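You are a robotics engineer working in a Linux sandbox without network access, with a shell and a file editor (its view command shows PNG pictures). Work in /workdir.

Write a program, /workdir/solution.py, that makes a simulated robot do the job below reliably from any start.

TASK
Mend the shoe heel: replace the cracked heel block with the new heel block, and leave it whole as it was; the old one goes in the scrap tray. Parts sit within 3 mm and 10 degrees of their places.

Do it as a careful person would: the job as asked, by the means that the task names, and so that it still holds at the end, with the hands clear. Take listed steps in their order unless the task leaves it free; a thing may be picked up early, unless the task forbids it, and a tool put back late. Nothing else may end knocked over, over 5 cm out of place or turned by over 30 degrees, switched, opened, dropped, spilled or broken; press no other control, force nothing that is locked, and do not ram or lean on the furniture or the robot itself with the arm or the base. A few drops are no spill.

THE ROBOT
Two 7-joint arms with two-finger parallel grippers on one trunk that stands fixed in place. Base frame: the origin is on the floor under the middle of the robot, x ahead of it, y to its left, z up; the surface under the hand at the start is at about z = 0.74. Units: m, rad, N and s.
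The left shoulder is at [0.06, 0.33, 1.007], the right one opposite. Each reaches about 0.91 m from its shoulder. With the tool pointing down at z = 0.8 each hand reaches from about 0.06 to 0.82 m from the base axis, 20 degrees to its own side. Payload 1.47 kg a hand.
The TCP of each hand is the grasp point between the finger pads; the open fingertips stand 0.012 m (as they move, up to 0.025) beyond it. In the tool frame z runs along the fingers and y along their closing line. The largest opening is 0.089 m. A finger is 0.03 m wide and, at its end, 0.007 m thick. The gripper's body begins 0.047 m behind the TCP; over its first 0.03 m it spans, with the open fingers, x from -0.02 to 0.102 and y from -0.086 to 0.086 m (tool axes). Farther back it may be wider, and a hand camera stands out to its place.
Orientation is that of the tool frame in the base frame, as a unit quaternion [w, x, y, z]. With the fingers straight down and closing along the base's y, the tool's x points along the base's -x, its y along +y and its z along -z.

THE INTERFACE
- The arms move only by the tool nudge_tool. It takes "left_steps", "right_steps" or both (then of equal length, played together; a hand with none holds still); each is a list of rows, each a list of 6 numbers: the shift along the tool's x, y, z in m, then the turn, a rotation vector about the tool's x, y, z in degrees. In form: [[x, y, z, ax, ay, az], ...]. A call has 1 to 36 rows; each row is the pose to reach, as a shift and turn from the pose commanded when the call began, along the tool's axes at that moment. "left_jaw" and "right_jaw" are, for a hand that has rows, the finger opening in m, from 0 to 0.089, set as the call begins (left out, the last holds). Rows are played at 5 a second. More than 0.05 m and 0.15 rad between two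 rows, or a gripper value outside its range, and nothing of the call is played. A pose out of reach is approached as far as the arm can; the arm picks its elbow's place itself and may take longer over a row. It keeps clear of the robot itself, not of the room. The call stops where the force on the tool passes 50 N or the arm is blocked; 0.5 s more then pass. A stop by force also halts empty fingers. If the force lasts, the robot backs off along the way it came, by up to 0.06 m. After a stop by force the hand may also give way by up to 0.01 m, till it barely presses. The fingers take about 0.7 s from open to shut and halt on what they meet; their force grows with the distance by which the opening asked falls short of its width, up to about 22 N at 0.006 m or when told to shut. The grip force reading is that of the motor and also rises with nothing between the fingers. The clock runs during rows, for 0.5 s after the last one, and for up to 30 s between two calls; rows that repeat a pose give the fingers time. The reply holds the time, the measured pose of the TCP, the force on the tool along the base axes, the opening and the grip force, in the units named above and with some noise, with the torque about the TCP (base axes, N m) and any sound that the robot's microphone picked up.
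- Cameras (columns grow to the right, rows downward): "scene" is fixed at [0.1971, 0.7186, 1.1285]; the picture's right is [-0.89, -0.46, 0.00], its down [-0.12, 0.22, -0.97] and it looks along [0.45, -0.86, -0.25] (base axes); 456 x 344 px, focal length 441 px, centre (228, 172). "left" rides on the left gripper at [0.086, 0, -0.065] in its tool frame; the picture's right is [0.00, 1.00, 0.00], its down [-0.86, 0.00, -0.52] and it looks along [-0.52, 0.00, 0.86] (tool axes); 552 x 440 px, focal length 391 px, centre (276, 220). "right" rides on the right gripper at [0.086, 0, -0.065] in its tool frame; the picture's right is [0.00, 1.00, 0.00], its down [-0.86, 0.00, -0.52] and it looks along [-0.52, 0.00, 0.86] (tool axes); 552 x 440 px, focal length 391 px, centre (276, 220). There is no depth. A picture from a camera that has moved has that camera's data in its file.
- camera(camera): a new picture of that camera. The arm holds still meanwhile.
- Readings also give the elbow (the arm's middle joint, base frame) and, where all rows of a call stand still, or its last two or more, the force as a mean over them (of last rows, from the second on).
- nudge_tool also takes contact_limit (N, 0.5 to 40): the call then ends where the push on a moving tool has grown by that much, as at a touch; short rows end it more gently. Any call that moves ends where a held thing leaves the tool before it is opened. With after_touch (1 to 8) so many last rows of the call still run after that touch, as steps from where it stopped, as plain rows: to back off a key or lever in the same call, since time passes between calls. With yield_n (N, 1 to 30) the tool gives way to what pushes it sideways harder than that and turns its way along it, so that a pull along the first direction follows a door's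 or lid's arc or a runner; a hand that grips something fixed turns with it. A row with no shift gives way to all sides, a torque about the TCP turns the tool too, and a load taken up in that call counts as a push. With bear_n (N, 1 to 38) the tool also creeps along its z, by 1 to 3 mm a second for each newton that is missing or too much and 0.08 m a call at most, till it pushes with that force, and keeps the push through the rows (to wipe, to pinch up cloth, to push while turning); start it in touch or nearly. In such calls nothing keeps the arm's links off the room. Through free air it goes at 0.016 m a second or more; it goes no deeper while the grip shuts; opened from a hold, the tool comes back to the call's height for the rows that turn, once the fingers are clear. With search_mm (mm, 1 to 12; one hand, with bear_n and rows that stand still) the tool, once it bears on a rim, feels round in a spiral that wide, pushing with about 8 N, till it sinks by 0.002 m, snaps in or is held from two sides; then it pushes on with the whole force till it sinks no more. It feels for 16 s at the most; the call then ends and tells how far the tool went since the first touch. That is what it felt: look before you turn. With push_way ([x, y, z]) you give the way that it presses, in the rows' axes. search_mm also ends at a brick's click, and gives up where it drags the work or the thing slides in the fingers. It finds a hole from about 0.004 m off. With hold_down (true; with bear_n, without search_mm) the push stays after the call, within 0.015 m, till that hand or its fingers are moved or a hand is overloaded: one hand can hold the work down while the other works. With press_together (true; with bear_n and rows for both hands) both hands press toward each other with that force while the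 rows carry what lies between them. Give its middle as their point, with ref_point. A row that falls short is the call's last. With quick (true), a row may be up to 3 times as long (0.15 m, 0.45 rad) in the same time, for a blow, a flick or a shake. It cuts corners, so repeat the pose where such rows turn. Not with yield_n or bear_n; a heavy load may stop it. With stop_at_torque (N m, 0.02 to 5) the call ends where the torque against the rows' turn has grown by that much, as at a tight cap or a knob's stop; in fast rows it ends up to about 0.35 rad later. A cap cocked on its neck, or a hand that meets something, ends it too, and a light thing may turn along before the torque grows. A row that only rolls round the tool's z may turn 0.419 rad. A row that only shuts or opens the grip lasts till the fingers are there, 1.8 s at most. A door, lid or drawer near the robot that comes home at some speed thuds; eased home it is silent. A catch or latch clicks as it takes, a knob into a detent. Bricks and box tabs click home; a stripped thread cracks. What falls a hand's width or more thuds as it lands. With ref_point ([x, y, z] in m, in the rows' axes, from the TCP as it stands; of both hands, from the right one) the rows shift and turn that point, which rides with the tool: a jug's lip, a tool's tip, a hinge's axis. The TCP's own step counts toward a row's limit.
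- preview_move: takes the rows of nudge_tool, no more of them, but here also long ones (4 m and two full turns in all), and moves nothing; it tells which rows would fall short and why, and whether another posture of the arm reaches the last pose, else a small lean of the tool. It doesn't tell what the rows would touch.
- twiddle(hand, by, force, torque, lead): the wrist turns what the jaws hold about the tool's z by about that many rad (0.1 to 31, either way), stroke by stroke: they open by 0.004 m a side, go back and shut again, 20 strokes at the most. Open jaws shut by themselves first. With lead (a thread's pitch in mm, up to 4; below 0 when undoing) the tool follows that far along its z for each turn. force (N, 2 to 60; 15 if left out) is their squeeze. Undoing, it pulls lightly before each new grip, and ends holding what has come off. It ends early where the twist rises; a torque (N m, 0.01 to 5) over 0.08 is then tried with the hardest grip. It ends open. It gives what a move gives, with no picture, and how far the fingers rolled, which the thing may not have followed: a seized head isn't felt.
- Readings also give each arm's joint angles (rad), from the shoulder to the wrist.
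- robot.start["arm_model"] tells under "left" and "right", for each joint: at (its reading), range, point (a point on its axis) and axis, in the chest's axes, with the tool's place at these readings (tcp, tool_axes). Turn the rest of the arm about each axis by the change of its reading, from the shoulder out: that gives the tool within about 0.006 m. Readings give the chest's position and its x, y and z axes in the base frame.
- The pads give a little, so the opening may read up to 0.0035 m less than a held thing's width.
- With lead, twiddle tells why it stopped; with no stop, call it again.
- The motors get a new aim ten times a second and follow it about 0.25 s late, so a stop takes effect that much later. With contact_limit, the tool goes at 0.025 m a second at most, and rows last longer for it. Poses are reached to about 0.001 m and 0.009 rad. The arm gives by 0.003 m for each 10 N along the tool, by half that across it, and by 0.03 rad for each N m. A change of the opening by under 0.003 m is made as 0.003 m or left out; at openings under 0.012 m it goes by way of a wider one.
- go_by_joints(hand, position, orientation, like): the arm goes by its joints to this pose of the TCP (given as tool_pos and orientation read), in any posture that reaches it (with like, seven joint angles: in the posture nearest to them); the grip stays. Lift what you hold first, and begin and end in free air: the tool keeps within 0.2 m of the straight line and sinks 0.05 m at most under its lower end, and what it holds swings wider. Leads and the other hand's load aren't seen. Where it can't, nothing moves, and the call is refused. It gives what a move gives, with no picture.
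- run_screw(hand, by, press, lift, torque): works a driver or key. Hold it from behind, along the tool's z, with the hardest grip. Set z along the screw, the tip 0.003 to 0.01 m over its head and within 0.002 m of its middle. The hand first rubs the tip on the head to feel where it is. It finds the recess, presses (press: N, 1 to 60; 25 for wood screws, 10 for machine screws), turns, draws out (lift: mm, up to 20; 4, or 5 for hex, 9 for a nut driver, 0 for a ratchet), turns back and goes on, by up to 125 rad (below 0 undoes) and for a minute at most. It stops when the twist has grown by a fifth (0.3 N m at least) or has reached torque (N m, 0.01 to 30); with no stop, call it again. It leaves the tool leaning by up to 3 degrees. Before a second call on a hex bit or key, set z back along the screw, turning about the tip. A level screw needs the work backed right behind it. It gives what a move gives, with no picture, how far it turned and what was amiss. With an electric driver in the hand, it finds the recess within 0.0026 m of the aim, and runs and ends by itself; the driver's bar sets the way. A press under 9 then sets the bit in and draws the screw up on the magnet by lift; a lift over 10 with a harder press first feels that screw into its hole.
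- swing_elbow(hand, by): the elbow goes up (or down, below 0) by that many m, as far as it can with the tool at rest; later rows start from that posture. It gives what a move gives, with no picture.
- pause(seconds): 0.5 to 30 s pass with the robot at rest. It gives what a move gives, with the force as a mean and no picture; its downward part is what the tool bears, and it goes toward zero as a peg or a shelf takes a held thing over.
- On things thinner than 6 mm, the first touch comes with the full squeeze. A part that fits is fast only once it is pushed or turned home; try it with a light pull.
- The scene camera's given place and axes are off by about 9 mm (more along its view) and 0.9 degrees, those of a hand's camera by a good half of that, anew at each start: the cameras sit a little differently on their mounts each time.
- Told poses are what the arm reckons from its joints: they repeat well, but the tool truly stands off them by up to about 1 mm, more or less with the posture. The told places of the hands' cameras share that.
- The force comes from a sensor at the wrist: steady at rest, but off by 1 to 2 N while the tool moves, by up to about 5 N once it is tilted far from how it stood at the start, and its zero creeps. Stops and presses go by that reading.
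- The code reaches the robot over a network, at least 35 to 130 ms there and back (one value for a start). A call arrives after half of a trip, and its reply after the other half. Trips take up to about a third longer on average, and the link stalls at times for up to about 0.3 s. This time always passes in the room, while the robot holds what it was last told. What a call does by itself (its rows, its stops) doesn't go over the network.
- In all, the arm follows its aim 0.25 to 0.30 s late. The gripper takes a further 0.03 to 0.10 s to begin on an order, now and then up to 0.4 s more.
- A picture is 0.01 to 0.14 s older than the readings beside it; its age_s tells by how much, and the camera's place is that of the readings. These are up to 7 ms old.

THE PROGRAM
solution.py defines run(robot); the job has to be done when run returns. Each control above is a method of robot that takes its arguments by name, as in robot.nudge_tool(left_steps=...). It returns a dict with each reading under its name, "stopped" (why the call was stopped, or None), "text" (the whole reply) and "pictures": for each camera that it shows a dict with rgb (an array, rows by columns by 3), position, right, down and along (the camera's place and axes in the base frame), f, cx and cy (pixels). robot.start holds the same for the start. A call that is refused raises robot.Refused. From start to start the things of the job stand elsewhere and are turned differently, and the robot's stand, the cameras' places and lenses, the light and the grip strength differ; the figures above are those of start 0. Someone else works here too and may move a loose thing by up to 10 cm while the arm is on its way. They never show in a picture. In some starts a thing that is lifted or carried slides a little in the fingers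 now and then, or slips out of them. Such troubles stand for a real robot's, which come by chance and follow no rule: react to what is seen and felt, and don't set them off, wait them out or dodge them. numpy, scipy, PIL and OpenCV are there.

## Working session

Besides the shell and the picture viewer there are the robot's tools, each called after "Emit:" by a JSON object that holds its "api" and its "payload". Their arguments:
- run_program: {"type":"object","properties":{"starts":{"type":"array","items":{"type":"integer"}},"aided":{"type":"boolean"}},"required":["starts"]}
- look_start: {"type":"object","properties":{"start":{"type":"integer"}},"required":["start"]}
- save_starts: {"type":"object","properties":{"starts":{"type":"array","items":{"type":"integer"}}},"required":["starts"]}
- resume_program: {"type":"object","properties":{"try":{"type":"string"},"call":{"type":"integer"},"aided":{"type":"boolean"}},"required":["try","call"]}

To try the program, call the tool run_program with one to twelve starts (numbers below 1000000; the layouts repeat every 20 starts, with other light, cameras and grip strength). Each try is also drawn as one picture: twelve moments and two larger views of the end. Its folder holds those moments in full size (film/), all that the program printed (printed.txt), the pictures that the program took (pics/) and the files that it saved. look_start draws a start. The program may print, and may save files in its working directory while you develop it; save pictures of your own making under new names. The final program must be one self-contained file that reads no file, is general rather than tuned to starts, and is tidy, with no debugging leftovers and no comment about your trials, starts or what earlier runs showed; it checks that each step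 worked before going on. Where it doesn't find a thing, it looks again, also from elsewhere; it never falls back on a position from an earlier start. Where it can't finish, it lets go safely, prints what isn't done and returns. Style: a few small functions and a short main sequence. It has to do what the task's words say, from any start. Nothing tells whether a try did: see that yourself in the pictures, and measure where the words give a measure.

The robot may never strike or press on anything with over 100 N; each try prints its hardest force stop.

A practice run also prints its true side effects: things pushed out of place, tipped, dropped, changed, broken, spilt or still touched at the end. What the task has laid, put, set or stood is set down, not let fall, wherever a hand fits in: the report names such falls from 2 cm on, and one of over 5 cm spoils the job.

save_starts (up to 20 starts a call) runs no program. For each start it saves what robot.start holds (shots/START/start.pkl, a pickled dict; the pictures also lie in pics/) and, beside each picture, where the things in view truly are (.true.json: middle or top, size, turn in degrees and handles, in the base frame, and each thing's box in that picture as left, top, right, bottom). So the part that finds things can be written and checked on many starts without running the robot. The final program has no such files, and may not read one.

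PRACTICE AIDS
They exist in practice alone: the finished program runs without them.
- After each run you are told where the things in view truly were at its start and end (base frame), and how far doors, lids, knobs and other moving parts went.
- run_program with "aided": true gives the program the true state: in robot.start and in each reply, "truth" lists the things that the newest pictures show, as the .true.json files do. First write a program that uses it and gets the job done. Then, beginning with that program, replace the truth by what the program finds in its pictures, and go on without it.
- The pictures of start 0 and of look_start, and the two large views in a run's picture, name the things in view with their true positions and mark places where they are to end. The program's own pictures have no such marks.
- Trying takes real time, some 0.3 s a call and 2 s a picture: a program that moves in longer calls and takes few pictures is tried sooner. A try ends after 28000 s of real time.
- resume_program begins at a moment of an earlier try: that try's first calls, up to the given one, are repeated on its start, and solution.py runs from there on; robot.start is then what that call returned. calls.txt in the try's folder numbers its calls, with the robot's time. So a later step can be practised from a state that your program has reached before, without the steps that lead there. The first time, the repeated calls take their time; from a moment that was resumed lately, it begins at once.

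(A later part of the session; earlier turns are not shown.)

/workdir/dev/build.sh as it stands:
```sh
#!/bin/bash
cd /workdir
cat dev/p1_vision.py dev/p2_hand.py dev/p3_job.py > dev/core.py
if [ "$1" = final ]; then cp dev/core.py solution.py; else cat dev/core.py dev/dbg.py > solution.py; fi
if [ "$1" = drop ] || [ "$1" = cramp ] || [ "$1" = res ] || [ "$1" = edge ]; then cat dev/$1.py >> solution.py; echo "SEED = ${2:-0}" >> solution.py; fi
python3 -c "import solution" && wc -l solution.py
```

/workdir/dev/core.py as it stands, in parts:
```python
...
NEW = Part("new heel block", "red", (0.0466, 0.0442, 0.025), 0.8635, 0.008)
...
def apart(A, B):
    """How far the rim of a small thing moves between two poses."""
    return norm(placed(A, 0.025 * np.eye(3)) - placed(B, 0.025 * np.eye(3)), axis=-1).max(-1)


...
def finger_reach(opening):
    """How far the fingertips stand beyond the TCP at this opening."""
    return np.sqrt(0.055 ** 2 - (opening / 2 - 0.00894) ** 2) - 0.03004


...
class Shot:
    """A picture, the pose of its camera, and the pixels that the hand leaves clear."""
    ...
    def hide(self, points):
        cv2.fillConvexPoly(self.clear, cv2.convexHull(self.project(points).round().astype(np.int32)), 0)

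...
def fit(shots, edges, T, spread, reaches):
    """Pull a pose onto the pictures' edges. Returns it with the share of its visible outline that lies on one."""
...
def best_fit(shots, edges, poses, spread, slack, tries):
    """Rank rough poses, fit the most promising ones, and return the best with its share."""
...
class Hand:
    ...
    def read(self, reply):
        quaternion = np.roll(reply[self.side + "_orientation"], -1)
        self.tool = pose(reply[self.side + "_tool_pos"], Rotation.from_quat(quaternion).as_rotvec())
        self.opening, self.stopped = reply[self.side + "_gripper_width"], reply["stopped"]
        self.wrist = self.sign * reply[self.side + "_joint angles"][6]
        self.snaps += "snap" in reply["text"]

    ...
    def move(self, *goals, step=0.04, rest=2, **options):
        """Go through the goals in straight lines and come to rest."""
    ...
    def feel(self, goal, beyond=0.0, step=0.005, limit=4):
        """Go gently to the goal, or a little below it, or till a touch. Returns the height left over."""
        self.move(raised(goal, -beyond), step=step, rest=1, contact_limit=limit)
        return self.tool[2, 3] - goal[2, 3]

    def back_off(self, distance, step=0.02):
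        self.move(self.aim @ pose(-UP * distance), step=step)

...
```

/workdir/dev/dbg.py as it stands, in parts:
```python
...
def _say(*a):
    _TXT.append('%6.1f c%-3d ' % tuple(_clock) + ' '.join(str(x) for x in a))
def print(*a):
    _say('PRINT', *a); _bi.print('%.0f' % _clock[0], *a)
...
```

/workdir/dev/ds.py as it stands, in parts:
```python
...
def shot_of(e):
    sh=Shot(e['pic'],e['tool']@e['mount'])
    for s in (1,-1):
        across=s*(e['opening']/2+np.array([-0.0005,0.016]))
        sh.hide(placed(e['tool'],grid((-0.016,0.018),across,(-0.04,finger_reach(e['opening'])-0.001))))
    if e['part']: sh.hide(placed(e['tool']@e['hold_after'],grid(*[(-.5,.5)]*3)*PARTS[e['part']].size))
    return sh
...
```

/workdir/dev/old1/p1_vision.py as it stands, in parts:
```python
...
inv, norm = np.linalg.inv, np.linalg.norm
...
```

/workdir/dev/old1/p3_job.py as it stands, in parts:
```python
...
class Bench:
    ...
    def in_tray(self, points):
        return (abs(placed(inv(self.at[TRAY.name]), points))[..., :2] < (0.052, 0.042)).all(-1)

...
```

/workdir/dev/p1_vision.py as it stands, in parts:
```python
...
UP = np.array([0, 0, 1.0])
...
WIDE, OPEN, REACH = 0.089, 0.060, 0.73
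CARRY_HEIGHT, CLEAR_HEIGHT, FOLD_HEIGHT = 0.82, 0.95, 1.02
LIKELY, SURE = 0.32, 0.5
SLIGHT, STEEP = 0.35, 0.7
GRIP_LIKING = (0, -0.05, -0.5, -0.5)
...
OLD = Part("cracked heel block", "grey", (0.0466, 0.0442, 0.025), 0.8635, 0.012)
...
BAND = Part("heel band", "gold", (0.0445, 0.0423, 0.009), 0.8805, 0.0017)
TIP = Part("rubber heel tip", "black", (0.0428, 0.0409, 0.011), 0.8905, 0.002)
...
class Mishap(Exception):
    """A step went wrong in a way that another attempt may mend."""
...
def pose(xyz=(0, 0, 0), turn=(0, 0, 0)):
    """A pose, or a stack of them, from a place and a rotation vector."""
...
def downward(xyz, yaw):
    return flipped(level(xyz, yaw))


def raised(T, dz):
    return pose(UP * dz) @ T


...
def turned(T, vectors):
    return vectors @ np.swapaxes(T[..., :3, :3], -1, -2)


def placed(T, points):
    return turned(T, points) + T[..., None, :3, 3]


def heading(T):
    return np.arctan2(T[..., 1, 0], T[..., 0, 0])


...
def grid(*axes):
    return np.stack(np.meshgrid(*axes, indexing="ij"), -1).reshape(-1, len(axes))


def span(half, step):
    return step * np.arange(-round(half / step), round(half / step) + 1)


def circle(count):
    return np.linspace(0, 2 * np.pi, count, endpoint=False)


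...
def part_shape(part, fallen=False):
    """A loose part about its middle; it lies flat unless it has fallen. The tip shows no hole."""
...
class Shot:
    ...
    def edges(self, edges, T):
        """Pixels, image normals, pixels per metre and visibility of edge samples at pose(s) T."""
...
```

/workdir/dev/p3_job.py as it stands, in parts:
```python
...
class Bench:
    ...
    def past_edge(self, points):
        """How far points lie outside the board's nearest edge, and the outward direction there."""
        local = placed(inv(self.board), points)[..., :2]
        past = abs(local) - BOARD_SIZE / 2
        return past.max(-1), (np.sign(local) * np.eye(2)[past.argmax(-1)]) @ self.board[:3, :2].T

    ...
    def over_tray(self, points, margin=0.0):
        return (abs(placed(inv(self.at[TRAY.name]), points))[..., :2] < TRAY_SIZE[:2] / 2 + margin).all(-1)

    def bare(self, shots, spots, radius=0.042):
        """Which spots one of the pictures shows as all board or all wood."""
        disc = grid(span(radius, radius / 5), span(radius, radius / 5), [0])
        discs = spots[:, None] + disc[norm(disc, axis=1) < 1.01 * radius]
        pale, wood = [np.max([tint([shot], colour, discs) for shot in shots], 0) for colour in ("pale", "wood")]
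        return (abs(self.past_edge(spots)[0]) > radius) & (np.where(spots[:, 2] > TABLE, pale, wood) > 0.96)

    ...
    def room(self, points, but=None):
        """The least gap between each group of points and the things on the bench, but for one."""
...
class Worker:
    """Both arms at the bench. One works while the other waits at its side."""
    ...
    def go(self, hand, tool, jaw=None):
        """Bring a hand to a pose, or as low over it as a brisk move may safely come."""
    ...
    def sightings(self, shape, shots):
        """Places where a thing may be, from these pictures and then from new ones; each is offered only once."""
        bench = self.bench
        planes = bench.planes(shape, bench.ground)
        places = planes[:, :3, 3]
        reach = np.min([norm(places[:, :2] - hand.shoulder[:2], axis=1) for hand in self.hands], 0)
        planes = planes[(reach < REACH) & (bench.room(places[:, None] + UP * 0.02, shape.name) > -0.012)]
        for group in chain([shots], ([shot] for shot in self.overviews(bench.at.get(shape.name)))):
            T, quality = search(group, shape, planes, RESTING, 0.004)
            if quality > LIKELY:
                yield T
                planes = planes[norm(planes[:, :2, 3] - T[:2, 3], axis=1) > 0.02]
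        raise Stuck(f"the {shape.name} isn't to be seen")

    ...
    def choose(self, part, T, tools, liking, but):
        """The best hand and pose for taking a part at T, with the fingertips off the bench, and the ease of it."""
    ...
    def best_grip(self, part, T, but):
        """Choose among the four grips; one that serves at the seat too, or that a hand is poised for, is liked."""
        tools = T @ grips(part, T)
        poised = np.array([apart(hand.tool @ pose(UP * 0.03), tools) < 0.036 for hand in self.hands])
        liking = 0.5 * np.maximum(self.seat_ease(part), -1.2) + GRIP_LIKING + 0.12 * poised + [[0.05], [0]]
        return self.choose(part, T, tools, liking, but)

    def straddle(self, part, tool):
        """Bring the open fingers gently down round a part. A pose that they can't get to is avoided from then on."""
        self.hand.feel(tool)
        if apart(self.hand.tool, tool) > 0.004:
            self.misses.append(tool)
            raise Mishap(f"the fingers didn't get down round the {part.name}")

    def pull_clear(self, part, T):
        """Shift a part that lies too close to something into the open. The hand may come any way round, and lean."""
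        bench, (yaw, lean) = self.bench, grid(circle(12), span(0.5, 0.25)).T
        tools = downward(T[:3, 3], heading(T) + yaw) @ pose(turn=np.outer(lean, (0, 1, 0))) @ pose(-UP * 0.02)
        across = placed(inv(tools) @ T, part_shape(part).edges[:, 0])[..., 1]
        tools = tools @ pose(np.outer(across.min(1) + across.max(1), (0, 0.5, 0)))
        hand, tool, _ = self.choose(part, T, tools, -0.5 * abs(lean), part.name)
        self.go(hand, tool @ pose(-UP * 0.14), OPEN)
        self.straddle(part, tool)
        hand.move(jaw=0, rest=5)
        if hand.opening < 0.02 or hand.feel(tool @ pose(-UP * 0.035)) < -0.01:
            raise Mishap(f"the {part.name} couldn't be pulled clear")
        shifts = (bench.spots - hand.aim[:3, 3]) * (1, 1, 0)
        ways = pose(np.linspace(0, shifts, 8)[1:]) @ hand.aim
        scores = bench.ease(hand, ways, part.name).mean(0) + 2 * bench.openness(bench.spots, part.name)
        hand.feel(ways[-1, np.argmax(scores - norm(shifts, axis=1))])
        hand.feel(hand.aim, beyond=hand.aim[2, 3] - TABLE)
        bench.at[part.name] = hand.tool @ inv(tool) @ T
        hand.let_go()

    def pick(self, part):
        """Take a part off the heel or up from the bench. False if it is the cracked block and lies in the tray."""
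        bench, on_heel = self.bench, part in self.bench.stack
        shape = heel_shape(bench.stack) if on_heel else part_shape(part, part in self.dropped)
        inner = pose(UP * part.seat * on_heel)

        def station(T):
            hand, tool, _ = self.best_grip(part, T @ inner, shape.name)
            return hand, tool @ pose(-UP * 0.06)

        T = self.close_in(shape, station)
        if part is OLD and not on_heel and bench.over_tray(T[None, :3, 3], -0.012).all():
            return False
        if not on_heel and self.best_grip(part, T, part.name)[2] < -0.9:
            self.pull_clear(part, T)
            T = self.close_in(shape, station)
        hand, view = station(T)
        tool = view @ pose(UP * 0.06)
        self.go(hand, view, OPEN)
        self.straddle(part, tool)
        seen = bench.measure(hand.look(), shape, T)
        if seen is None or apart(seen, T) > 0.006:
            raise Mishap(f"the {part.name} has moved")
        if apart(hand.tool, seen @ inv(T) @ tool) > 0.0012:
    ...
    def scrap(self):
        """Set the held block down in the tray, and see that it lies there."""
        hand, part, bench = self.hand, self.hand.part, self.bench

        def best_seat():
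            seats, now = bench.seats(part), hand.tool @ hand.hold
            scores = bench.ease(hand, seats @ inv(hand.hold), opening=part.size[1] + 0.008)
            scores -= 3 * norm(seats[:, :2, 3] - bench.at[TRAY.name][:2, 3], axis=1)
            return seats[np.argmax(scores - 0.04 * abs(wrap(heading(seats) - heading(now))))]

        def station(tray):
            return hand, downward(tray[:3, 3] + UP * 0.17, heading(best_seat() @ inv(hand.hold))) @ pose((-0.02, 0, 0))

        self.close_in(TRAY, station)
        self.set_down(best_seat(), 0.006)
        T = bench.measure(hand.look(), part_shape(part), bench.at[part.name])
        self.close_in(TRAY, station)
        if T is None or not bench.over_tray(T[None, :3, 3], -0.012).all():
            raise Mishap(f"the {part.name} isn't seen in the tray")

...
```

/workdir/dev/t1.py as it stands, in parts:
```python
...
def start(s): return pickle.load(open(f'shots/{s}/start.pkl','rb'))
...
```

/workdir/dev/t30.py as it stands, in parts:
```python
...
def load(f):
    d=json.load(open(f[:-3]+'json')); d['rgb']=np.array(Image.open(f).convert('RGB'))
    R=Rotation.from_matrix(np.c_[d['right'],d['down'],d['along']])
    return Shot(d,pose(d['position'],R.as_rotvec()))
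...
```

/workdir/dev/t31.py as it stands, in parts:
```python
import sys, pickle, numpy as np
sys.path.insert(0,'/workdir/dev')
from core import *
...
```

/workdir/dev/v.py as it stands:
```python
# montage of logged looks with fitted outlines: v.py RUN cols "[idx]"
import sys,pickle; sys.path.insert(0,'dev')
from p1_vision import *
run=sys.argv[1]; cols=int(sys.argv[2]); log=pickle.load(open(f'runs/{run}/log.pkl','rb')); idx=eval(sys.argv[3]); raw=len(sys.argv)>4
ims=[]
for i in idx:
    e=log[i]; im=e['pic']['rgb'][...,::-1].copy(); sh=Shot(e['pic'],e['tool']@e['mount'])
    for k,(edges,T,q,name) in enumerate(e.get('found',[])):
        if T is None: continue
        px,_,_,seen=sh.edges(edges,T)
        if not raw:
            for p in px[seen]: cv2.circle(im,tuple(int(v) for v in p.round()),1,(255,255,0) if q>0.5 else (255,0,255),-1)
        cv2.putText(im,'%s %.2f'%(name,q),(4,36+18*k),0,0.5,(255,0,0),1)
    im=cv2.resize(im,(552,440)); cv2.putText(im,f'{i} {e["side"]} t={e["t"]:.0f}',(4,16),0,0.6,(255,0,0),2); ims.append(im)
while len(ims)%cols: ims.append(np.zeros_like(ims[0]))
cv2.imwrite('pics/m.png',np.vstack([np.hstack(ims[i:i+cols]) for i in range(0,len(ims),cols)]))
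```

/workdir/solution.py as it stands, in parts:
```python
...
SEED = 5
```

```bash
cd /workdir && python3 - <<'E'
def sub(path, a, b):
    s=open(path).read(); assert s.count(a)==1,(path,a); open(path,'w').write(s.replace(a,b))
p='dev/p3_job.py'
sub(p,'''    def pull_clear(self, part, T):
        """Shift a part that lies too close to something into the open. The hand may come any way round, and lean."""
        bench, (yaw, lean) = self.bench, grid(circle(12), span(0.5, 0.25)).T
        tools = downward(T[:3, 3], heading(T) + yaw) @ pose(turn=np.outer(lean, (0, 1, 0))) @ pose(-UP * 0.02)
        across = placed(inv(tools) @ T, part_shape(part).edges[:, 0])[..., 1]
        tools = tools @ pose(np.outer(across.min(1) + across.max(1), (0, 0.5, 0)))
        hand, tool, _ = self.choose(part, T, tools, -0.5 * abs(lean), part.name)
        self.go(''','''    def pull_clear(self, part, T):
        """Shift a part that lies too close to something into the open."""
        bench, (hand, tool, _) = self.bench, self.best_pinch(part, T)
        self.go(''')
sub(p,'''    def straddle(self, part, tool):''','''    def best_pinch(self, part, T):
        """Choose among pinches from any way round, upright or leaning, for a part that the grips can't get at."""
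        yaw, lean = grid(circle(12), span(0.5, 0.25)).T
        tools = downward(T[:3, 3], heading(T) + yaw) @ pose(turn=np.outer(lean, (0, 1, 0))) @ pose(-UP * 0.02)
        across = placed(inv(tools) @ T, part_shape(part).edges[:, 0])[..., 1]
        tools = tools @ pose(np.outer(across.min(1) + across.max(1), (0, 0.5, 0)))
        return self.choose(part, T, tools, -0.5 * abs(lean), part.name)

    def straddle(self, part, tool):''')
sub(p,'''        if part is OLD and not on_heel and bench.over_tray(T[None, :3, 3], -0.012).all():
            return False
        if not on_heel and self.best_grip(part, T, part.name)[2] < -0.9:
            self.pull_clear(part, T)
''','''        if not on_heel and self.best_grip(part, T, part.name)[2] < CRAMPED:
            if part is OLD and bench.in_tray(T) and self.best_pinch(part, T)[2] < CRAMPED:
                return False
            self.pull_clear(part, T)
''')
sub(p,'''False if it is the cracked block and lies in the tray."""''','''False for a cracked block that lies wedged in the tray."""''')
sub(p,'''        if T is None or not bench.over_tray(T[None, :3, 3], -0.012).all():
''','''        if T is None or not bench.in_tray(T):
''')
sub(p,'''    def bare(self, shots''','''    def in_tray(self, T):
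        return self.over_tray(T[None, :3, 3], -0.012).all()

    def bare(self, shots''')
sub(p,'''        planes = planes[(reach < REACH) & (bench.room(places[:, None] + UP * 0.02, shape.name) > -0.012)]
''','''        free = bench.room(places[:, None] + UP * 0.02, shape.name) > -0.012
        astray = (shape.lean == STEEP) & (bench.past_edge(places)[0] > 0.03)
        planes = planes[(reach < REACH) & (free | astray)]
''')
sub('dev/p1_vision.py','''LIKELY, SURE = 0.32, 0.5
''','''LIKELY, SURE, CRAMPED = 0.32, 0.5, -0.9
''')
E
cat > dev/edge.py <<'E'


# ---- stress test: the old block is let go over the tray; one thin part is let go at the leaflet's foot
import zlib as _z
_S = {}
_set_down, _park = Worker.set_down, Worker.park
def _rng(self):
    if 'rng' not in _S: _S['rng'] = np.random.default_rng(_z.crc32(self.hand.robot.start['pictures']['scene']['rgb'].tobytes()) + SEED)
    return _S['rng']
def _lose(hand):
    part, hand.part = hand.part, None
    _bi.print('DROP', part.name, hand.tool[:3, 3].round(3)); _say('DROP', part.name)
    hand.move(jaw=0.06, rest=4)
    return part
def _drop_set_down(self, seat, leeway):
    hand, rng = self.hand, _rng(self)
    if hand.part is OLD and 'old' not in _S and self.bench.in_tray(seat):
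        _S['old'] = 1
        hand.move(pose((*rng.uniform(-0.02, 0.02, 2), -rng.uniform(0, 0.08))) @ hand.aim @ pose(turn=(0, rng.uniform(-0.3, 0.3), rng.uniform(-0.5, 0.5))))
        raise Mishap(f"the {_lose(hand).name} slipped out of the fingers")
    if hand.part in (TIP, BAND) and 'thin' not in _S and (hand.part is BAND or rng.random() < 0.5):
        _S['thin'] = 1
        b = self.bench.board; y = float(np.clip(placed(inv(b), np.array([(0.6, 0.25, 0)]))[0, 1], 0.0, 0.3))
        tool = b @ downward((0.10, y, 0.80), 0) @ pose(turn=(0, 0.5, 0))
        tool = tool if tool[0, 2] > 0 else b @ downward((0.10, y, 0.80), 0) @ pose(turn=(0, -0.5, 0))
        self.go(hand, raised(tool, 0.1))
        goal = pose(turned(b, np.array([(0.085, 0, -0.012)]))[0]) @ tool
        hand.feel(pose(turned(b, np.array([(0.04, 0, 0)]))[0]) @ tool, limit=2); hand.feel(goal, limit=1.5)
        part = _lose(hand)
        hand.back_off(0.12); hand.move(b @ downward((0.05, y, 0.95), 0))
        raise Mishap(f"the {part.name} slipped out of the fingers")
    return _set_down(self, seat, leeway)
Worker.set_down = _drop_set_down
E
dev/build.sh edge 1
```

```text
1187 solution.py
```

Emit:
{"api": "run_program", "payload": {"starts": [90,92,94,95,97,99], "aided": true}}

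```text
start 90: the program ran to its end; ended at 494 s after 233 calls; force stops 0; side effects: heel block old was dropped, not set down; picture: runs/029_start90/film.png
truly, at the start (base frame, m): upturned shoe middle [0.583, 0.006, 0.823], turned -108.0 degrees; heel lift middle [0.61, 0.086, 0.847], turned -108.0 degrees; new heel block middle [0.536, -0.229, 0.764], turned 17.0 degrees; heel band middle [0.61, 0.086, 0.88], turned -108.0 degrees; rubber heel tip middle [0.61, 0.086, 0.891], turned -108.0 degrees; cracked heel block middle [0.61, 0.086, 0.863], turned -108.0 degrees; scrap tray top [0.61, 0.252, 0.756], turned -94.0 degrees; scrap tray middle [0.61, 0.252, 0.764], turned -94.0 degrees; heel work board middle [0.614, 0.051, 0.746], turned -94.0 degrees
truly, at the end (base frame, m): upturned shoe middle [0.584, 0.005, 0.823], turned -108.0 degrees; heel lift middle [0.61, 0.085, 0.847], turned -108.0 degrees; new heel block middle [0.611, 0.085, 0.863], turned -109.0 degrees; heel band middle [0.611, 0.085, 0.88], turned -109.0 degrees; rubber heel tip middle [0.61, 0.085, 0.891], turned -109.0 degrees; cracked heel block middle [0.611, 0.242, 0.768], turned 1.0 degrees; scrap tray top [0.607, 0.252, 0.756], turned -95.0 degrees
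65 Trying again: the heel band slipped out of the fingers.
90 Trying again: the heel band couldn't be pulled clear.
116 Trying again: the heel band couldn't be pulled clear.
145 Trying again: the heel band couldn't be pulled clear.
172 Trying again: the fingers didn't get down round the heel band.
196 Trying again: the heel band couldn't be pulled clear.
217 Trying again: the heel band couldn't be pulled clear.
241 Trying again: the heel band couldn't be pulled clear.
264 Trying again: the heel band couldn't be pulled clear.
DROP cracked heel block [0.599 0.244 0.927]
352 Trying again: the cracked heel block slipped out of the fingers.
488 The heel is mended.
t=494 calls=233 pics=54 elbows 0.51 0.35

start 92: the program ran to its end; ended at 375 s after 188 calls; force stops 0; side effects: heel block old was dropped, not set down; picture: runs/029_start92/film.png
truly, at the start (base frame, m): upturned shoe middle [0.522, -0.037, 0.823], turned -72.0 degrees; heel lift middle [0.496, 0.043, 0.847], turned -72.0 degrees; new heel block middle [0.432, -0.278, 0.758], turned 45.0 degrees; heel band middle [0.496, 0.043, 0.88], turned -72.0 degrees; rubber heel tip middle [0.496, 0.043, 0.891], turned -72.0 degrees; cracked heel block middle [0.496, 0.043, 0.863], turned -72.0 degrees; scrap tray top [0.5, 0.26, 0.756], turned -90.0 degrees; scrap tray middle [0.5, 0.26, 0.764], turned -90.0 degrees; heel work board middle [0.52, 0.06, 0.746], turned -90.0 degrees
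truly, at the end (base frame, m): upturned shoe middle [0.522, -0.037, 0.823], turned -72.0 degrees; heel lift middle [0.496, 0.043, 0.847], turned -72.0 degrees; new heel block middle [0.496, 0.043, 0.863], turned -72.0 degrees; heel band middle [0.496, 0.043, 0.88], turned -72.0 degrees; rubber heel tip middle [0.496, 0.043, 0.891], turned -72.0 degrees; cracked heel block middle [0.498, 0.238, 0.778], turned -74.0 degrees; scrap tray top [0.501, 0.264, 0.756], turned -90.0 degrees
61 Trying again: the heel band slipped out of the fingers.
126 Trying again: the heel band slipped out of the fingers.
173 Trying again: the cracked heel block slipped out of the fingers.
DROP cracked heel block [0.479 0.269 0.883]
209 Trying again: the cracked heel block slipped out of the fingers.
297 Trying again: the heel band slipped out of the fingers.
369 The heel is mended.
t=375 calls=188 pics=51 elbows 0.43 0.33

start 94: the program ran to its end; ended at 374 s after 179 calls; force stops 0; side effects: heel block old was dropped, not set down; picture: runs/029_start94/film.png
truly, at the start (base frame, m): upturned shoe middle [0.521, -0.073, 0.823], turned -59.0 degrees; heel lift middle [0.478, 0.0, 0.847], turned -59.0 degrees; new heel block middle [0.484, -0.37, 0.759], turned 102.0 degrees; heel band middle [0.478, 0.0, 0.88], turned -59.0 degrees; rubber heel tip middle [0.478, 0.0, 0.891], turned -59.0 degrees; cracked heel block middle [0.478, 0.0, 0.863], turned -59.0 degrees; scrap tray top [0.461, 0.161, 0.756], turned -86.0 degrees; scrap tray middle [0.461, 0.161, 0.764], turned -86.0 degrees; heel work board middle [0.494, -0.037, 0.746], turned -86.0 degrees
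truly, at the end (base frame, m): upturned shoe middle [0.521, -0.073, 0.823], turned -59.0 degrees; heel lift middle [0.478, -0.001, 0.847], turned -59.0 degrees; new heel block middle [0.478, -0.001, 0.863], turned -58.0 degrees; heel band middle [0.478, -0.001, 0.88], turned -59.0 degrees; rubber heel tip middle [0.478, -0.001, 0.891], turned -59.0 degrees; cracked heel block middle [0.448, 0.175, 0.768], turned 166.0 degrees; scrap tray top [0.462, 0.162, 0.756], turned -87.0 degrees
DROP rubber heel tip [0.657 0.252 0.788]
52 Trying again: the rubber heel tip slipped out of the fingers.
99 Trying again: the fingers didn't get down round the rubber heel tip.
DROP cracked heel block [0.429 0.173 0.88 ]
239 Trying again: the cracked heel block slipped out of the fingers.
367 The heel is mended.
t=374 calls=179 pics=46 elbows 0.51 0.35

start 95: the program ran to its end; ended at 481 s after 217 calls; force stops 0; side effects: none; picture: runs/029_start95/film.png
truly, at the start (base frame, m): upturned shoe middle [0.566, 0.044, 0.823], turned -110.0 degrees; heel lift middle [0.595, 0.123, 0.847], turned -110.0 degrees; new heel block middle [0.533, -0.183, 0.759], turned 103.0 degrees; heel band middle [0.595, 0.123, 0.88], turned -110.0 degrees; rubber heel tip middle [0.595, 0.123, 0.891], turned -110.0 degrees; cracked heel block middle [0.595, 0.123, 0.863], turned -110.0 degrees; scrap tray top [0.534, 0.347, 0.756], turned -86.0 degrees; scrap tray middle [0.534, 0.347, 0.764], turned -86.0 degrees; heel work board middle [0.569, 0.149, 0.746], turned -86.0 degrees
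truly, at the end (base frame, m): upturned shoe middle [0.567, 0.044, 0.823], turned -110.0 degrees; heel lift middle [0.595, 0.123, 0.847], turned -109.0 degrees; new heel block middle [0.595, 0.123, 0.863], turned -109.0 degrees; heel band middle [0.594, 0.123, 0.88], turned -110.0 degrees; rubber heel tip middle [0.595, 0.123, 0.891], turned -110.0 degrees; cracked heel block middle [0.53, 0.347, 0.768], turned -177.0 degrees; scrap tray top [0.532, 0.347, 0.756], turned -87.0 degrees; scrap tray middle [0.532, 0.347, 0.764], turned -87.0 degrees
DROP heel band [0.746 0.259 0.789]
80 Trying again: the heel band slipped out of the fingers.
138 Trying again: the heel band couldn't be pulled clear.
DROP cracked heel block [0.536 0.333 0.891]
238 Trying again: the cracked heel block slipped out of the fingers.
474 The heel is mended.
t=481 calls=217 pics=53 elbows 0.60 0.34

start 97: the program ran to its end; ended at 322 s after 168 calls; force stops 0; side effects: none; picture: runs/029_start97/film.png
truly, at the start (base frame, m): upturned shoe middle [0.632, -0.099, 0.823], turned -96.0 degrees; heel lift middle [0.641, -0.015, 0.847], turned -96.0 degrees; new heel block middle [0.517, -0.344, 0.764], turned 90.0 degrees; heel band middle [0.641, -0.015, 0.88], turned -96.0 degrees; rubber heel tip middle [0.641, -0.015, 0.891], turned -96.0 degrees; cracked heel block middle [0.641, -0.015, 0.863], turned -96.0 degrees; scrap tray top [0.494, 0.002, 0.756], turned -95.0 degrees; scrap tray middle [0.494, 0.002, 0.764], turned -95.0 degrees
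truly, at the end (base frame, m): upturned shoe middle [0.632, -0.098, 0.823], turned -96.0 degrees; heel lift middle [0.64, -0.014, 0.847], turned -96.0 degrees; new heel block middle [0.64, -0.014, 0.863], turned -96.0 degrees; heel band middle [0.622, -0.313, 0.756], turned -142.0 degrees; rubber heel tip middle [0.64, -0.014, 0.891], turned -94.0 degrees; cracked heel block middle [0.49, -0.009, 0.768], turned 168.0 degrees; scrap tray top [0.494, 0.002, 0.756], turned -95.0 degrees
65 Trying again: the right arm didn't get where it was sent.
DROP cracked heel block [ 0.492 -0.01   0.874]
97 Trying again: the cracked heel block slipped out of the fingers.
132 Trying again: the new heel block slipped out of the fingers.
258 Trying again: the rubber heel tip didn't slide onto the post.
283 Trying again: the rubber heel tip has moved.
315 The heel is mended.
t=322 calls=168 pics=45 elbows 0.30 0.51

start 99: the program ran to its end; ended at 638 s after 280 calls; force stops 0; side effects: none; picture: runs/029_start99/film.png
truly, at the start (base frame, m): upturned shoe middle [0.536, 0.048, 0.823], turned -75.0 degrees; heel lift middle [0.515, 0.129, 0.847], turned -75.0 degrees; new heel block middle [0.423, -0.203, 0.761], turned -97.0 degrees; heel band middle [0.515, 0.129, 0.88], turned -75.0 degrees; rubber heel tip middle [0.515, 0.129, 0.891], turned -75.0 degrees; cracked heel block middle [0.515, 0.129, 0.863], turned -75.0 degrees; scrap tray top [0.503, 0.32, 0.756], turned -89.0 degrees; scrap tray middle [0.503, 0.32, 0.764], turned -89.0 degrees; heel work board middle [0.527, 0.121, 0.746], turned -89.0 degrees
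truly, at the end (base frame, m): upturned shoe middle [0.536, 0.047, 0.823], turned -75.0 degrees; heel lift middle [0.515, 0.129, 0.847], turned -75.0 degrees; new heel block middle [0.515, 0.129, 0.863], turned -75.0 degrees; heel band middle [0.514, 0.128, 0.88], turned -76.0 degrees; rubber heel tip middle [0.515, 0.129, 0.891], turned -76.0 degrees; cracked heel block middle [0.505, 0.32, 0.768], turned 1.0 degrees; scrap tray top [0.503, 0.32, 0.756], turned -89.0 degrees; scrap tray middle [0.503, 0.32, 0.764], turned -89.0 degrees
DROP rubber heel tip [0.686 0.251 0.795]
54 Trying again: the rubber heel tip slipped out of the fingers.
103 Trying again: the fingers didn't get down round the rubber heel tip.
206 Trying again: the heel band slipped out of the fingers.
DROP cracked heel block [0.489 0.328 0.88 ]
256 Trying again: the cracked heel block slipped out of the fingers.
453 Trying again: the new heel block slipped out of the fingers.
504 Trying again: the heel band has moved.
546 Trying again: the heel band slipped out of the fingers.
632 The heel is mended.
t=638 calls=280 pics=72 elbows 0.53 0.38
```

```bash
cd /workdir && grep -v "^ *[0-9.]* c[0-9]* *[lrJ] \|<< left\|>> feel" runs/029_start97/log.txt | cut -c1-190 | awk '$1>55 && $1<80 || $1>165'
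```

```text
  56.1 c33  LOOK #8 right (0.6416 -0.0170 0.9016) y85.1 t0.2
  56.1 c34    match heel gold 8 q 0.82 moved 0.7 (0.6421 -0.0156 -0.0004) y-95.8 t0.0 ERR 1.1 -0.6 -0.4 yaw 0.2 (true tilt 0) 0.2s
  58.1 c35  LOOK #9 right (0.6417 -0.0168 0.9020) y85.1 t0.2
  58.1 c36    hold heel band q 0.00 at [ 1.8  0.  21.9] change [0. 0. 0.] [ 0.  0. -0.] bias [ 0.7 -0.6 -0.2] ERR 0.9 0.0 0.1 yaw 1.1 (true tilt 0)
  60.6 c37  >> park
  64.8 c39  PRINT Trying again: the right arm didn't get where it was sent.
  64.8 c39  >> recover heel band
  65.6 c40  >> park
  65.6 c40  >> set_down (0.5334 0.1250 0.7565) y-140.8 t0.0
  68.5 c41  LOOK #10 right (0.5320 0.1232 0.8290) y39.5 t0.1
  68.5 c42    hold heel band q 0.75 at [ 2.   0.1 21.5] change [-0.2  0.1  0.4] [ 0.1  1.  -0.3] bias [ 0.7 -0.6 -0.2] ERR 1.6 0.4 0.5 yaw 1.2 (true tilt 0)
  76.9 c46  >> pick cracked heel block
 166.6 c85  LOOK #22 right (0.5209 -0.3248 0.7824) y-89.7 t0.3
 166.6 c86    match new heel block red 22 q 0.87 moved 0.7 (0.5206 -0.3268 0.7645) y90.1 t0.0 ERR 0.6 -0.8 0.5 yaw 0.1 (true tilt 0) 0.3s
 168.7 c87  LOOK #23 right (0.5210 -0.3249 0.7829) y-89.7 t0.3
 168.7 c88    hold new heel block q 0.00 at [ 1.9  0.  18.4] change [0. 0. 0.] [ 0. -0.  0.] bias [ 0.1 -0.3 -0.1] ERR 0.1 -0.8 -0.5 yaw 0.3 (true tilt 0)
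 170.6 c89  >> mount
 177.1 c90  LOOK #24 right (0.6388 -0.0471 0.9561) y83.7 t0.2
 177.1 c91    hold new heel block q 0.80 at [ 1.6  0.1 18.7] change [ 0.3  0.1 -0.3] [ 0.  -0.1 -0. ] bias [ 0.1 -0.3 -0.1] ERR 1.1 -0.5 -0.6 yaw 0.6 (true tilt 0)
 177.1 c91    match heel brown 24 q 0.71 moved 1.3 (0.6421 -0.0138 -0.0003) y-96.0 t0.0 ERR 1.1 1.2 -0.3 yaw 0.0 (true tilt 0) 0.1s
 189.0 c96  >> on_heel new heel block
 190.2 c97  LOOK #25 right (0.6424 -0.0141 0.9430) y84.1 t0.2
 190.2 c98    match heel brown 25 q 0.49 moved 1.3 (0.6424 -0.0151 -0.0006) y-96.0 t0.0 ERR 1.4 -0.1 -0.6 yaw 0.0 (true tilt 0) 0.1s
 190.2 c98    match heel red 25 q 0.87 moved 0.4 (0.6419 -0.0141 -0.0005) y-96.3 t0.0 ERR 0.9 0.9 -0.5 yaw -0.3 (true tilt 0) 0.1s
 190.2 c98  >> pick heel band
 193.4 c99  LOOK #26 right (0.5318 0.1234 0.8376) y39.6 t0.3
 193.4 c100   match heel band gold 26 q 0.92 moved 0.8 (0.5344 0.1255 0.7569) y-141.0 t0.4 ERR 1.4 0.5 0.9 yaw -0.0 (true tilt 0) 0.1s
 194.8 c101 >> straddle heel band (0.5328 0.1242 0.7777) y39.0 t0.4
 198.0 c102 LOOK #27 right (0.5329 0.1239 0.7776) y39.2 t0.3
 198.0 c103   match heel band gold 27 q 0.85 moved 0.7 (0.5340 0.1252 0.7564) y-140.8 t0.0 ERR 1.0 0.2 0.4 yaw 0.2 (true tilt 0) 0.1s
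 200.2 c104 LOOK #28 right (0.5330 0.1240 0.7780) y39.2 t0.3
 200.2 c105   hold heel band q 0.00 at [ 1.4  0.  21.6] change [-0.  0.  0.] [-0. -0.  0.] bias [-0.1 -0.  -0.2] ERR 1.2 0.0 0.4 yaw 0.2 (true tilt 0)
 202.1 c106 >> mount
 205.3 c107 LOOK #29 right (0.6379 -0.0460 0.9513) y83.8 t0.4
 205.3 c108   hold heel band q 0.81 at [ 1.4 -0.1 21.7] change [ 0.  -0.1 -0. ] [-0.1 -0.1  0.1] bias [-0.1 -0.  -0.2] ERR 1.1 0.5 -0.4 yaw 0.9 (true tilt 0)
 205.3 c108   match heel red 29 q 0.87 moved 1.0 (0.6416 -0.0129 -0.0003) y-96.0 t0.1 ERR 0.6 2.1 -0.3 yaw -0.0 (true tilt 0) 0.1s
 214.5 c113 >> on_heel heel band
 215.7 c114 LOOK #30 right (0.6406 -0.0129 0.9598) y83.7 t0.3
 215.7 c115   match heel red 30 q 0.41 moved 1.1 (0.6414 -0.0136 -0.0006) y-93.8 t0.1 ERR 0.4 1.4 -0.6 yaw 2.2 (true tilt 0) 0.0s
 215.7 c115   match heel gold 30 q 0.85 moved 0.8 (0.6417 -0.0124 -0.0000) y-95.6 t0.1 ERR 0.7 2.6 -0.0 yaw 0.4 (true tilt 0) 0.1s
 215.7 c115 >> pick rubber heel tip
 219.7 c116 LOOK #31 right (0.6357 -0.3122 0.8365) y39.0 t0.3
 219.7 c117   match rubber heel tip black 31 q 0.71 moved 2.7 (0.6390 -0.3097 0.7573) y-140.6 t0.0 ERR 1.0 0.3 0.3 yaw 0.4 (true tilt 0) 0.1s
 221.1 c118 >> straddle rubber heel tip (0.6375 -0.3109 0.7775) y39.4 t0.0
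 224.5 c119 LOOK #32 right (0.6381 -0.3109 0.7778) y39.3 t0.1
 224.5 c120   match rubber heel tip black 32 q 0.52 moved 0.6 (0.6389 -0.3101 0.7573) y-141.1 t0.0 ERR 0.9 -0.1 0.3 yaw -0.1 (true tilt 0) 0.9s
 227.5 c121 LOOK #33 right (0.6382 -0.3108 0.7772) y39.3 t0.1
 227.5 c122   hold rubber heel tip q 0.00 at [ 1.   0.  19.9] change [ 0.  0. -0.] [ 0. -0. -0.] bias [-0.2 -0.   0. ] ERR 1.0 -0.2 -0.7 yaw 0.3 (true tilt 0)
 229.4 c123 >> mount
 233.1 c124 LOOK #34 right (0.6382 -0.0452 0.9512) y83.8 t0.2
 233.1 c125   hold rubber heel tip q 0.81 at [ 6.1  0.2 11.6] change [-5.1  0.2  8.3] [ -0.  -35.9  -0. ] bias [-0.2 -0.   0. ] ERR 2.1 4.8 7.6 yaw 0.8 (true tilt 0)
 233.1 c125   match heel gold 34 q 0.74 moved 0.7 (0.6416 -0.0125 0.0000) y-95.5 t0.1 ERR 0.6 2.5 0.0 yaw 0.5 (true tilt 0) 0.1s
 235.3 c126 LOOK #35 right (0.6379 -0.0496 0.9500) y84.5 t36.0
 235.3 c127   hold rubber heel tip q 0.72 at [ 6.2  0.3 11.5] change [-0.1  0.1  0.2] [-0.  0. -0.] bias [-0.2 -0.   0. ] ERR 1.3 -0.9 10.4 yaw 0.5 (true tilt 36)
 235.3 c127   match heel gold 35 q 0.55 moved 1.4 (0.6417 -0.0138 -0.0001) y-95.7 t0.1 ERR 0.7 1.2 -0.1 yaw 0.3 (true tilt 0) 0.1s
 257.5 c131 PRINT Trying again: the rubber heel tip didn't slide onto the post.
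 257.5 c131 >> recover rubber heel tip
 259.1 c132 >> park
 259.1 c132 >> set_down (0.6231 -0.3123 0.7575) y-140.7 t0.0
 264.6 c133 LOOK #36 right (0.6141 -0.3196 0.8134) y39.5 t35.8
 264.6 c134   hold rubber heel tip q 0.81 at [ 2.   0.2 20.1] change [-1.7 -0.  -9.5] [ 0.  -0.2 -0. ] bias [-0.2 -0.   0. ] ERR 0.6 -0.2 0.3 yaw 0.5 (true tilt 9)
 270.0 c137 >> pick rubber heel tip
 273.0 c138 LOOK #37 right (0.6226 -0.3129 0.8527) y39.6 t0.3
 273.0 c139   match rubber heel tip black 37 q 0.71 moved 14.1 (0.6255 -0.3108 0.7629) y-140.4 t18.1 ERR 0.5 -0.8 -3.1 yaw 0.6 (true tilt 0) 0.9s
 276.4 c140 LOOK #38 right (0.6404 -0.2933 0.8903) y39.9 t18.0
 276.4 c141   match rubber heel tip black 38 q 0.77 moved 1.1 (0.6257 -0.3103 0.7623) y-140.6 t17.2 ERR 0.7 -0.3 -3.7 yaw 0.4 (true tilt 0) 0.1s
 277.8 c142 >> straddle rubber heel tip (0.6283 -0.3072 0.7822) y39.4 t17.2
 283.0 c143 LOOK #39 right (0.6286 -0.3072 0.7820) y39.5 t16.9
 283.0 c144   match rubber heel tip black 39 q 0.70 moved 8.9 (0.6254 -0.3102 0.7659) y-141.0 t0.2 ERR 0.4 -0.2 -0.1 yaw 0.0 (true tilt 0) 1.0s
 283.0 c144 PRINT Trying again: the rubber heel tip has moved.
 283.0 c144 >> recover rubber heel tip
 287.2 c146 >> pick rubber heel tip
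 289.6 c147 LOOK #40 right (0.6240 -0.3110 0.8458) y39.3 t0.3
 289.6 c148   match rubber heel tip black 40 q 0.70 moved 0.2 (0.6254 -0.3104 0.7659) y-141.0 t0.2 ERR 0.4 -0.4 -0.1 yaw 0.0 (true tilt 0) 0.1s
 291.0 c149 >> straddle rubber heel tip (0.6239 -0.3117 0.7862) y39.0 t0.2
 294.2 c150 LOOK #41 right (0.6237 -0.3119 0.7866) y38.8 t0.2
 294.2 c151   match rubber heel tip black 41 q 0.68 moved 0.4 (0.6254 -0.3105 0.7663) y-141.0 t0.2 ERR 0.4 -0.5 0.3 yaw 0.0 (true tilt 0) 0.1s
 296.4 c152 LOOK #42 right (0.6236 -0.3118 0.7868) y38.8 t0.2
 296.4 c153   hold rubber heel tip q 0.00 at [ 2.2  0.  20.5] change [0. 0. 0.] [-0.  0.  0.] bias [-0.6  0.4  0. ] ERR 0.3 -0.4 -0.7 yaw -0.2 (true tilt 0)
 298.2 c154 >> mount
 301.9 c155 LOOK #43 right (0.6383 -0.0474 0.9512) y84.2 t0.2
 301.9 c156   hold rubber heel tip q 0.61 at [ 1.   0.1 21.7] change [ 1.1  0.1 -1.2] [-0.  -1.1  0. ] bias [-0.6  0.4  0. ] ERR 0.6 -1.3 -1.5 yaw 0.2 (true tilt 0)
 301.9 c156   match heel gold 43 q 0.38 moved 2.9 (0.6407 -0.0117 0.0000) y-94.2 t0.1 ERR 0.7 2.3 0.0 yaw 1.8 (true tilt 0) 0.1s
 314.1 c162 >> on_heel rubber heel tip
 315.3 c163 LOOK #44 right (0.6404 -0.0112 0.9705) y85.7 t0.2
 315.3 c164   match heel gold 44 q 0.16 moved 1.9 (0.6416 -0.0115 0.0001) y-98.8 t0.1 ERR 1.6 2.5 0.1 yaw -2.8 (true tilt 0) 0.0s
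 315.3 c164   match heel black 44 q 0.62 moved 0.9 (0.6414 -0.0115 0.0000) y-93.9 t0.1 ERR 1.4 2.5 0.0 yaw 2.1 (true tilt 0) 0.1s
 315.3 c164 PRINT The heel is mended.
```

```bash
cd /workdir && awk '$1>229 && $1<260' runs/029_start97/log.txt | cut -c1-250 | grep -v "match\|LOOK"; python3 dev/v.py 029_start97 4 "[32,34,35,36,37,39,43,44]" raw
```

```text
 229.4 c123     r 6  [0.6378, -0.3108, 0.8071] F [0.0, 0.2, -0.3] w 0.0395 j7 -15 E [0.262, -0.4332, 1.2]  
 229.4 c123 >> mount
 233.1 c124     r 15  [0.6382, -0.0452, 0.9512] F [0.2, 0.0, -0.5] w 0.0395 j7 -39 E [0.3021, -0.308, 1.1789]  
 233.1 c125   hold rubber heel tip q 0.81 at [ 6.1  0.2 11.6] change [-5.1  0.2  8.3] [ -0.  -35.9  -0. ] bias [-0.2 -0.   0. ] ERR 2.1 4.8 7.6 yaw 0.8 (true tilt 0)
 235.3 c126     r 7  [0.6379, -0.0496, 0.95] F [-0.1, 0.0, -0.4] w 0.0395 j7 -50 E [0.2861, -0.44, 1.1671]  
 235.3 c127   hold rubber heel tip q 0.72 at [ 6.2  0.3 11.5] change [-0.1  0.1  0.2] [-0.  0. -0.] bias [-0.2 -0.   0. ] ERR 1.3 -0.9 10.4 yaw 0.5 (true tilt 36)
 237.1 c128     r 5  [0.6401, -0.0275, 0.9154] F [-0.7, -1.2, 3.8] w 0.0412 j7 -50 E [0.3, -0.4259, 1.154]  
 238.7 c129     r 5  [0.6408, -0.0257, 0.9123] F [-1.1, -1.4, 9.6] w 0.0412 j7 -50 E [0.301, -0.427, 1.153]  
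 238.7 c129 >> feel (0.6402 -0.0270 0.8960) y84.3 t36.0
 240.3 c130     r 11 {'contact_limit': 7} [0.6408, -0.0259, 0.9114] F [0.1, -0.3, 0.5] w 0.0417 j7 -50 E [0.3009, -0.4261, 1.1519] stopped in row 5 (right hand): the force on the tool changed by as much as was asked; the  
 240.3 c130 << left 15.4 mm
 257.5 c131     r 3 {'bear_n': 8, 'search_mm': 4} [0.6402, -0.024, 0.911] F [-2.2, -8.3, 6.9] w 0.042 j7 -50 E [0.3, -0.4221, 1.1569]  ['the right tool went since the first touch: [-0.0008, 0.0017, -0.0003]']
 257.5 c131 PRINT Trying again: the rubber heel tip didn't slide onto the post.
 257.5 c131 >> recover rubber heel tip
 259.1 c132     r 5  [0.6351, -0.0482, 0.9471] F [0.1, -0.1, -0.8] w 0.0417 j7 -52 E [0.2829, -0.437, 1.172]  
 259.1 c132 >> park
 259.1 c132 >> set_down (0.6231 -0.3123 0.7575) y-140.7 t0.0
```

View /workdir/pics/m.png

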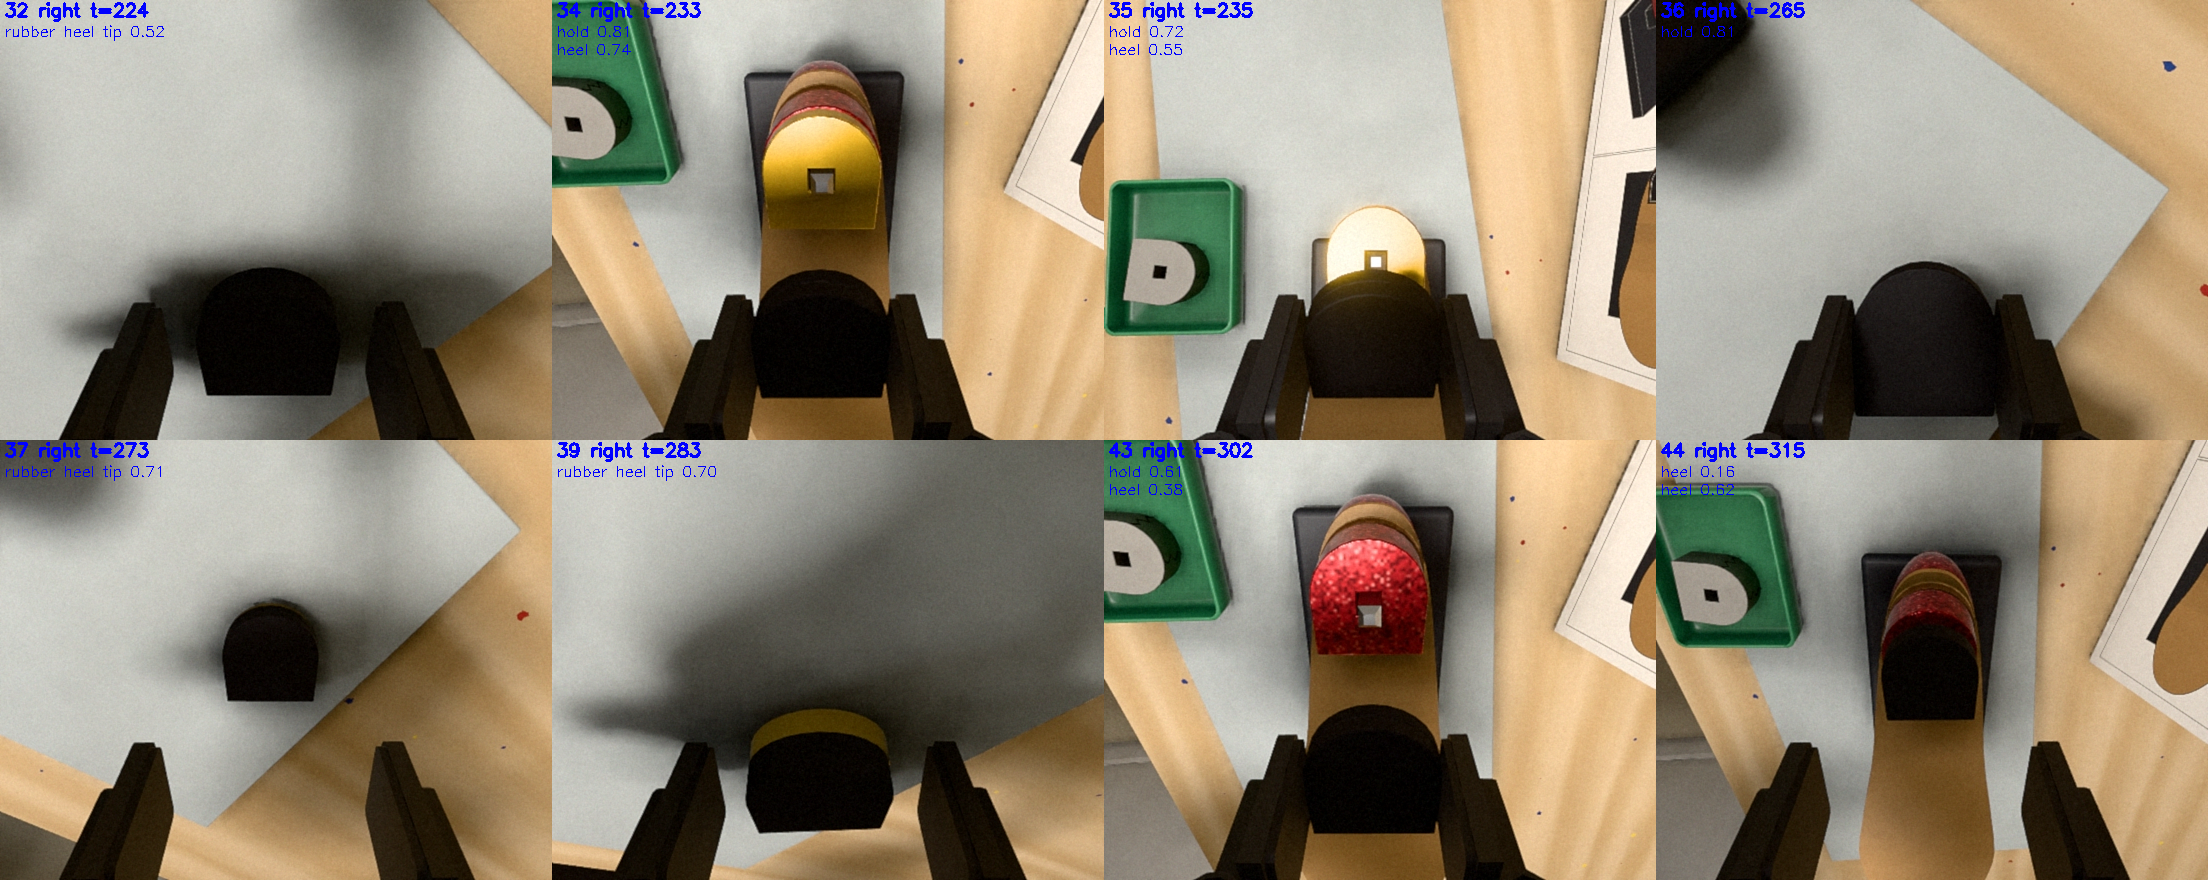

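```bash
cd /workdir && cat > dev/t32.py <<'E'
import sys, pickle, glob, re, numpy as np
sys.path.insert(0,'/workdir/dev')
from core import *
P={p.name:p for p in (OLD,NEW,BAND,TIP)}
rows=[]
for f in sorted(glob.glob('runs/0[12]*/log.pkl')):
    if int(f[5:8])<int(sys.argv[1]): continue
    L=pickle.load(open(f,'rb')); bias=None; prev=None
    for i,e in enumerate(L):
        if not e['part'] or 'hold_after' not in e: prev=None; continue
        part=P[e['part']]; edges=part_shape(part).edges
        shot=Shot(e['pic'],e['mount'])
        for s in (1,-1):
            across = s*(e['opening']/2+np.array([-0.0005,0.016]))
            shot.hide(grid((-0.016,0.018),across,(-0.04,finger_reach(e['opening'])-0.001)))
        if prev!=(e['part'],e['side']):
            T,base=fit([shot],edges,e['hold'],(0.002,0.001,0.001,0.01,0.01,0.01),(5,4,3,2.5,2.5))
            bias=inv(T)@e['hold'] if base>0.45 and apart(T,e['hold'])<0.003 else np.eye(4); prev=(e['part'],e['side']); continue
        seen,found=e['hold']@inv(bias),[]
        for swing in (0,0.7):
            slides=grid(span(0.01,0.002),[0],span(0.008,0.002),[0],span(swing,0.1),[0])
            poses=pose(seen[:3,3]+slides[:,:3],slides[:,3:])@pose(-seen[:3,3])@seen
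            found.append(best_fit([shot],edges,poses,(0.005,0.001,0.003,0.01,0.02+swing/7,0.01),0.0012,3))
        t=[t for t in (e['truth'] or []) if t['name']==part.name and 'centre' in t]
        tilt=lambda T: np.degrees(np.arccos(min(1,abs((e['tool']@T@bias)[2,2]))))
        tt=None if not t else min(t[0].get('tilt',0),180-t[0].get('tilt',0))
        rows.append((f[5:-8],i,part.colour,base,found[0][1],found[1][1],tilt(found[0][0]),tilt(found[1][0]),tt))
pickle.dump(rows,open('dev/holds.pkl','wb'))
print(len(rows))
for r in rows:
    if r[5]>r[4]+0.06 or (r[8] is not None and abs(r[8]-r[6])>5): print('%s %d %s base %.2f plain %.2f swung %.2f tilts %.0f %.0f true %s'%r)
E
time python3 dev/t32.py 14
```

```text
516
014_start26 21 red base 0.86 plain 0.49 swung 0.87 tilts 1 14 true 15
014_start26 22 red base 0.86 plain 0.50 swung 0.85 tilts 0 14 true 14
014_start26 23 red base 0.86 plain 0.47 swung 0.83 tilts 1 14 true 14
017_start26 23 red base 0.86 plain 0.50 swung 0.87 tilts 0 9 true 10
021_start53 42 black base 0.64 plain 0.58 swung 0.67 tilts 0 4 true 2
022_start61 27 red base 0.79 plain 0.33 swung 0.82 tilts 1 21 true 21
022_start61 33 gold base 0.90 plain 0.77 swung 0.85 tilts 0 3 true 0
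023_start66 21 red base 0.85 plain 0.40 swung 0.79 tilts 1 13 true 14
023_start67 39 gold base 0.83 plain 0.81 swung 0.88 tilts 1 4 true 3
023_start67 48 black base 0.62 plain 0.42 swung 0.48 tilts 0 35 true 1
023_start68 23 grey base 0.58 plain 0.38 swung 0.84 tilts 1 16 true 16
028_start81 24 gold base 0.92 plain 0.75 swung 0.84 tilts 0 3 true 0
029_start92 6 black base 0.64 plain 0.45 swung 0.63 tilts 0 10 true 8
029_start94 44 black base 0.62 plain 0.50 swung 0.59 tilts 0 12 true 3
029_start97 34 black base 0.48 plain 0.61 swung 0.81 tilts 1 36 true 0
029_start97 35 black base 0.48 plain 0.72 swung 0.66 tilts 0 25 true 36
029_start97 36 black base 0.48 plain 0.81 swung 0.83 tilts 0 21 true 9
real	0m45.062s
user	0m43.256s
sys	0m2.230s
```

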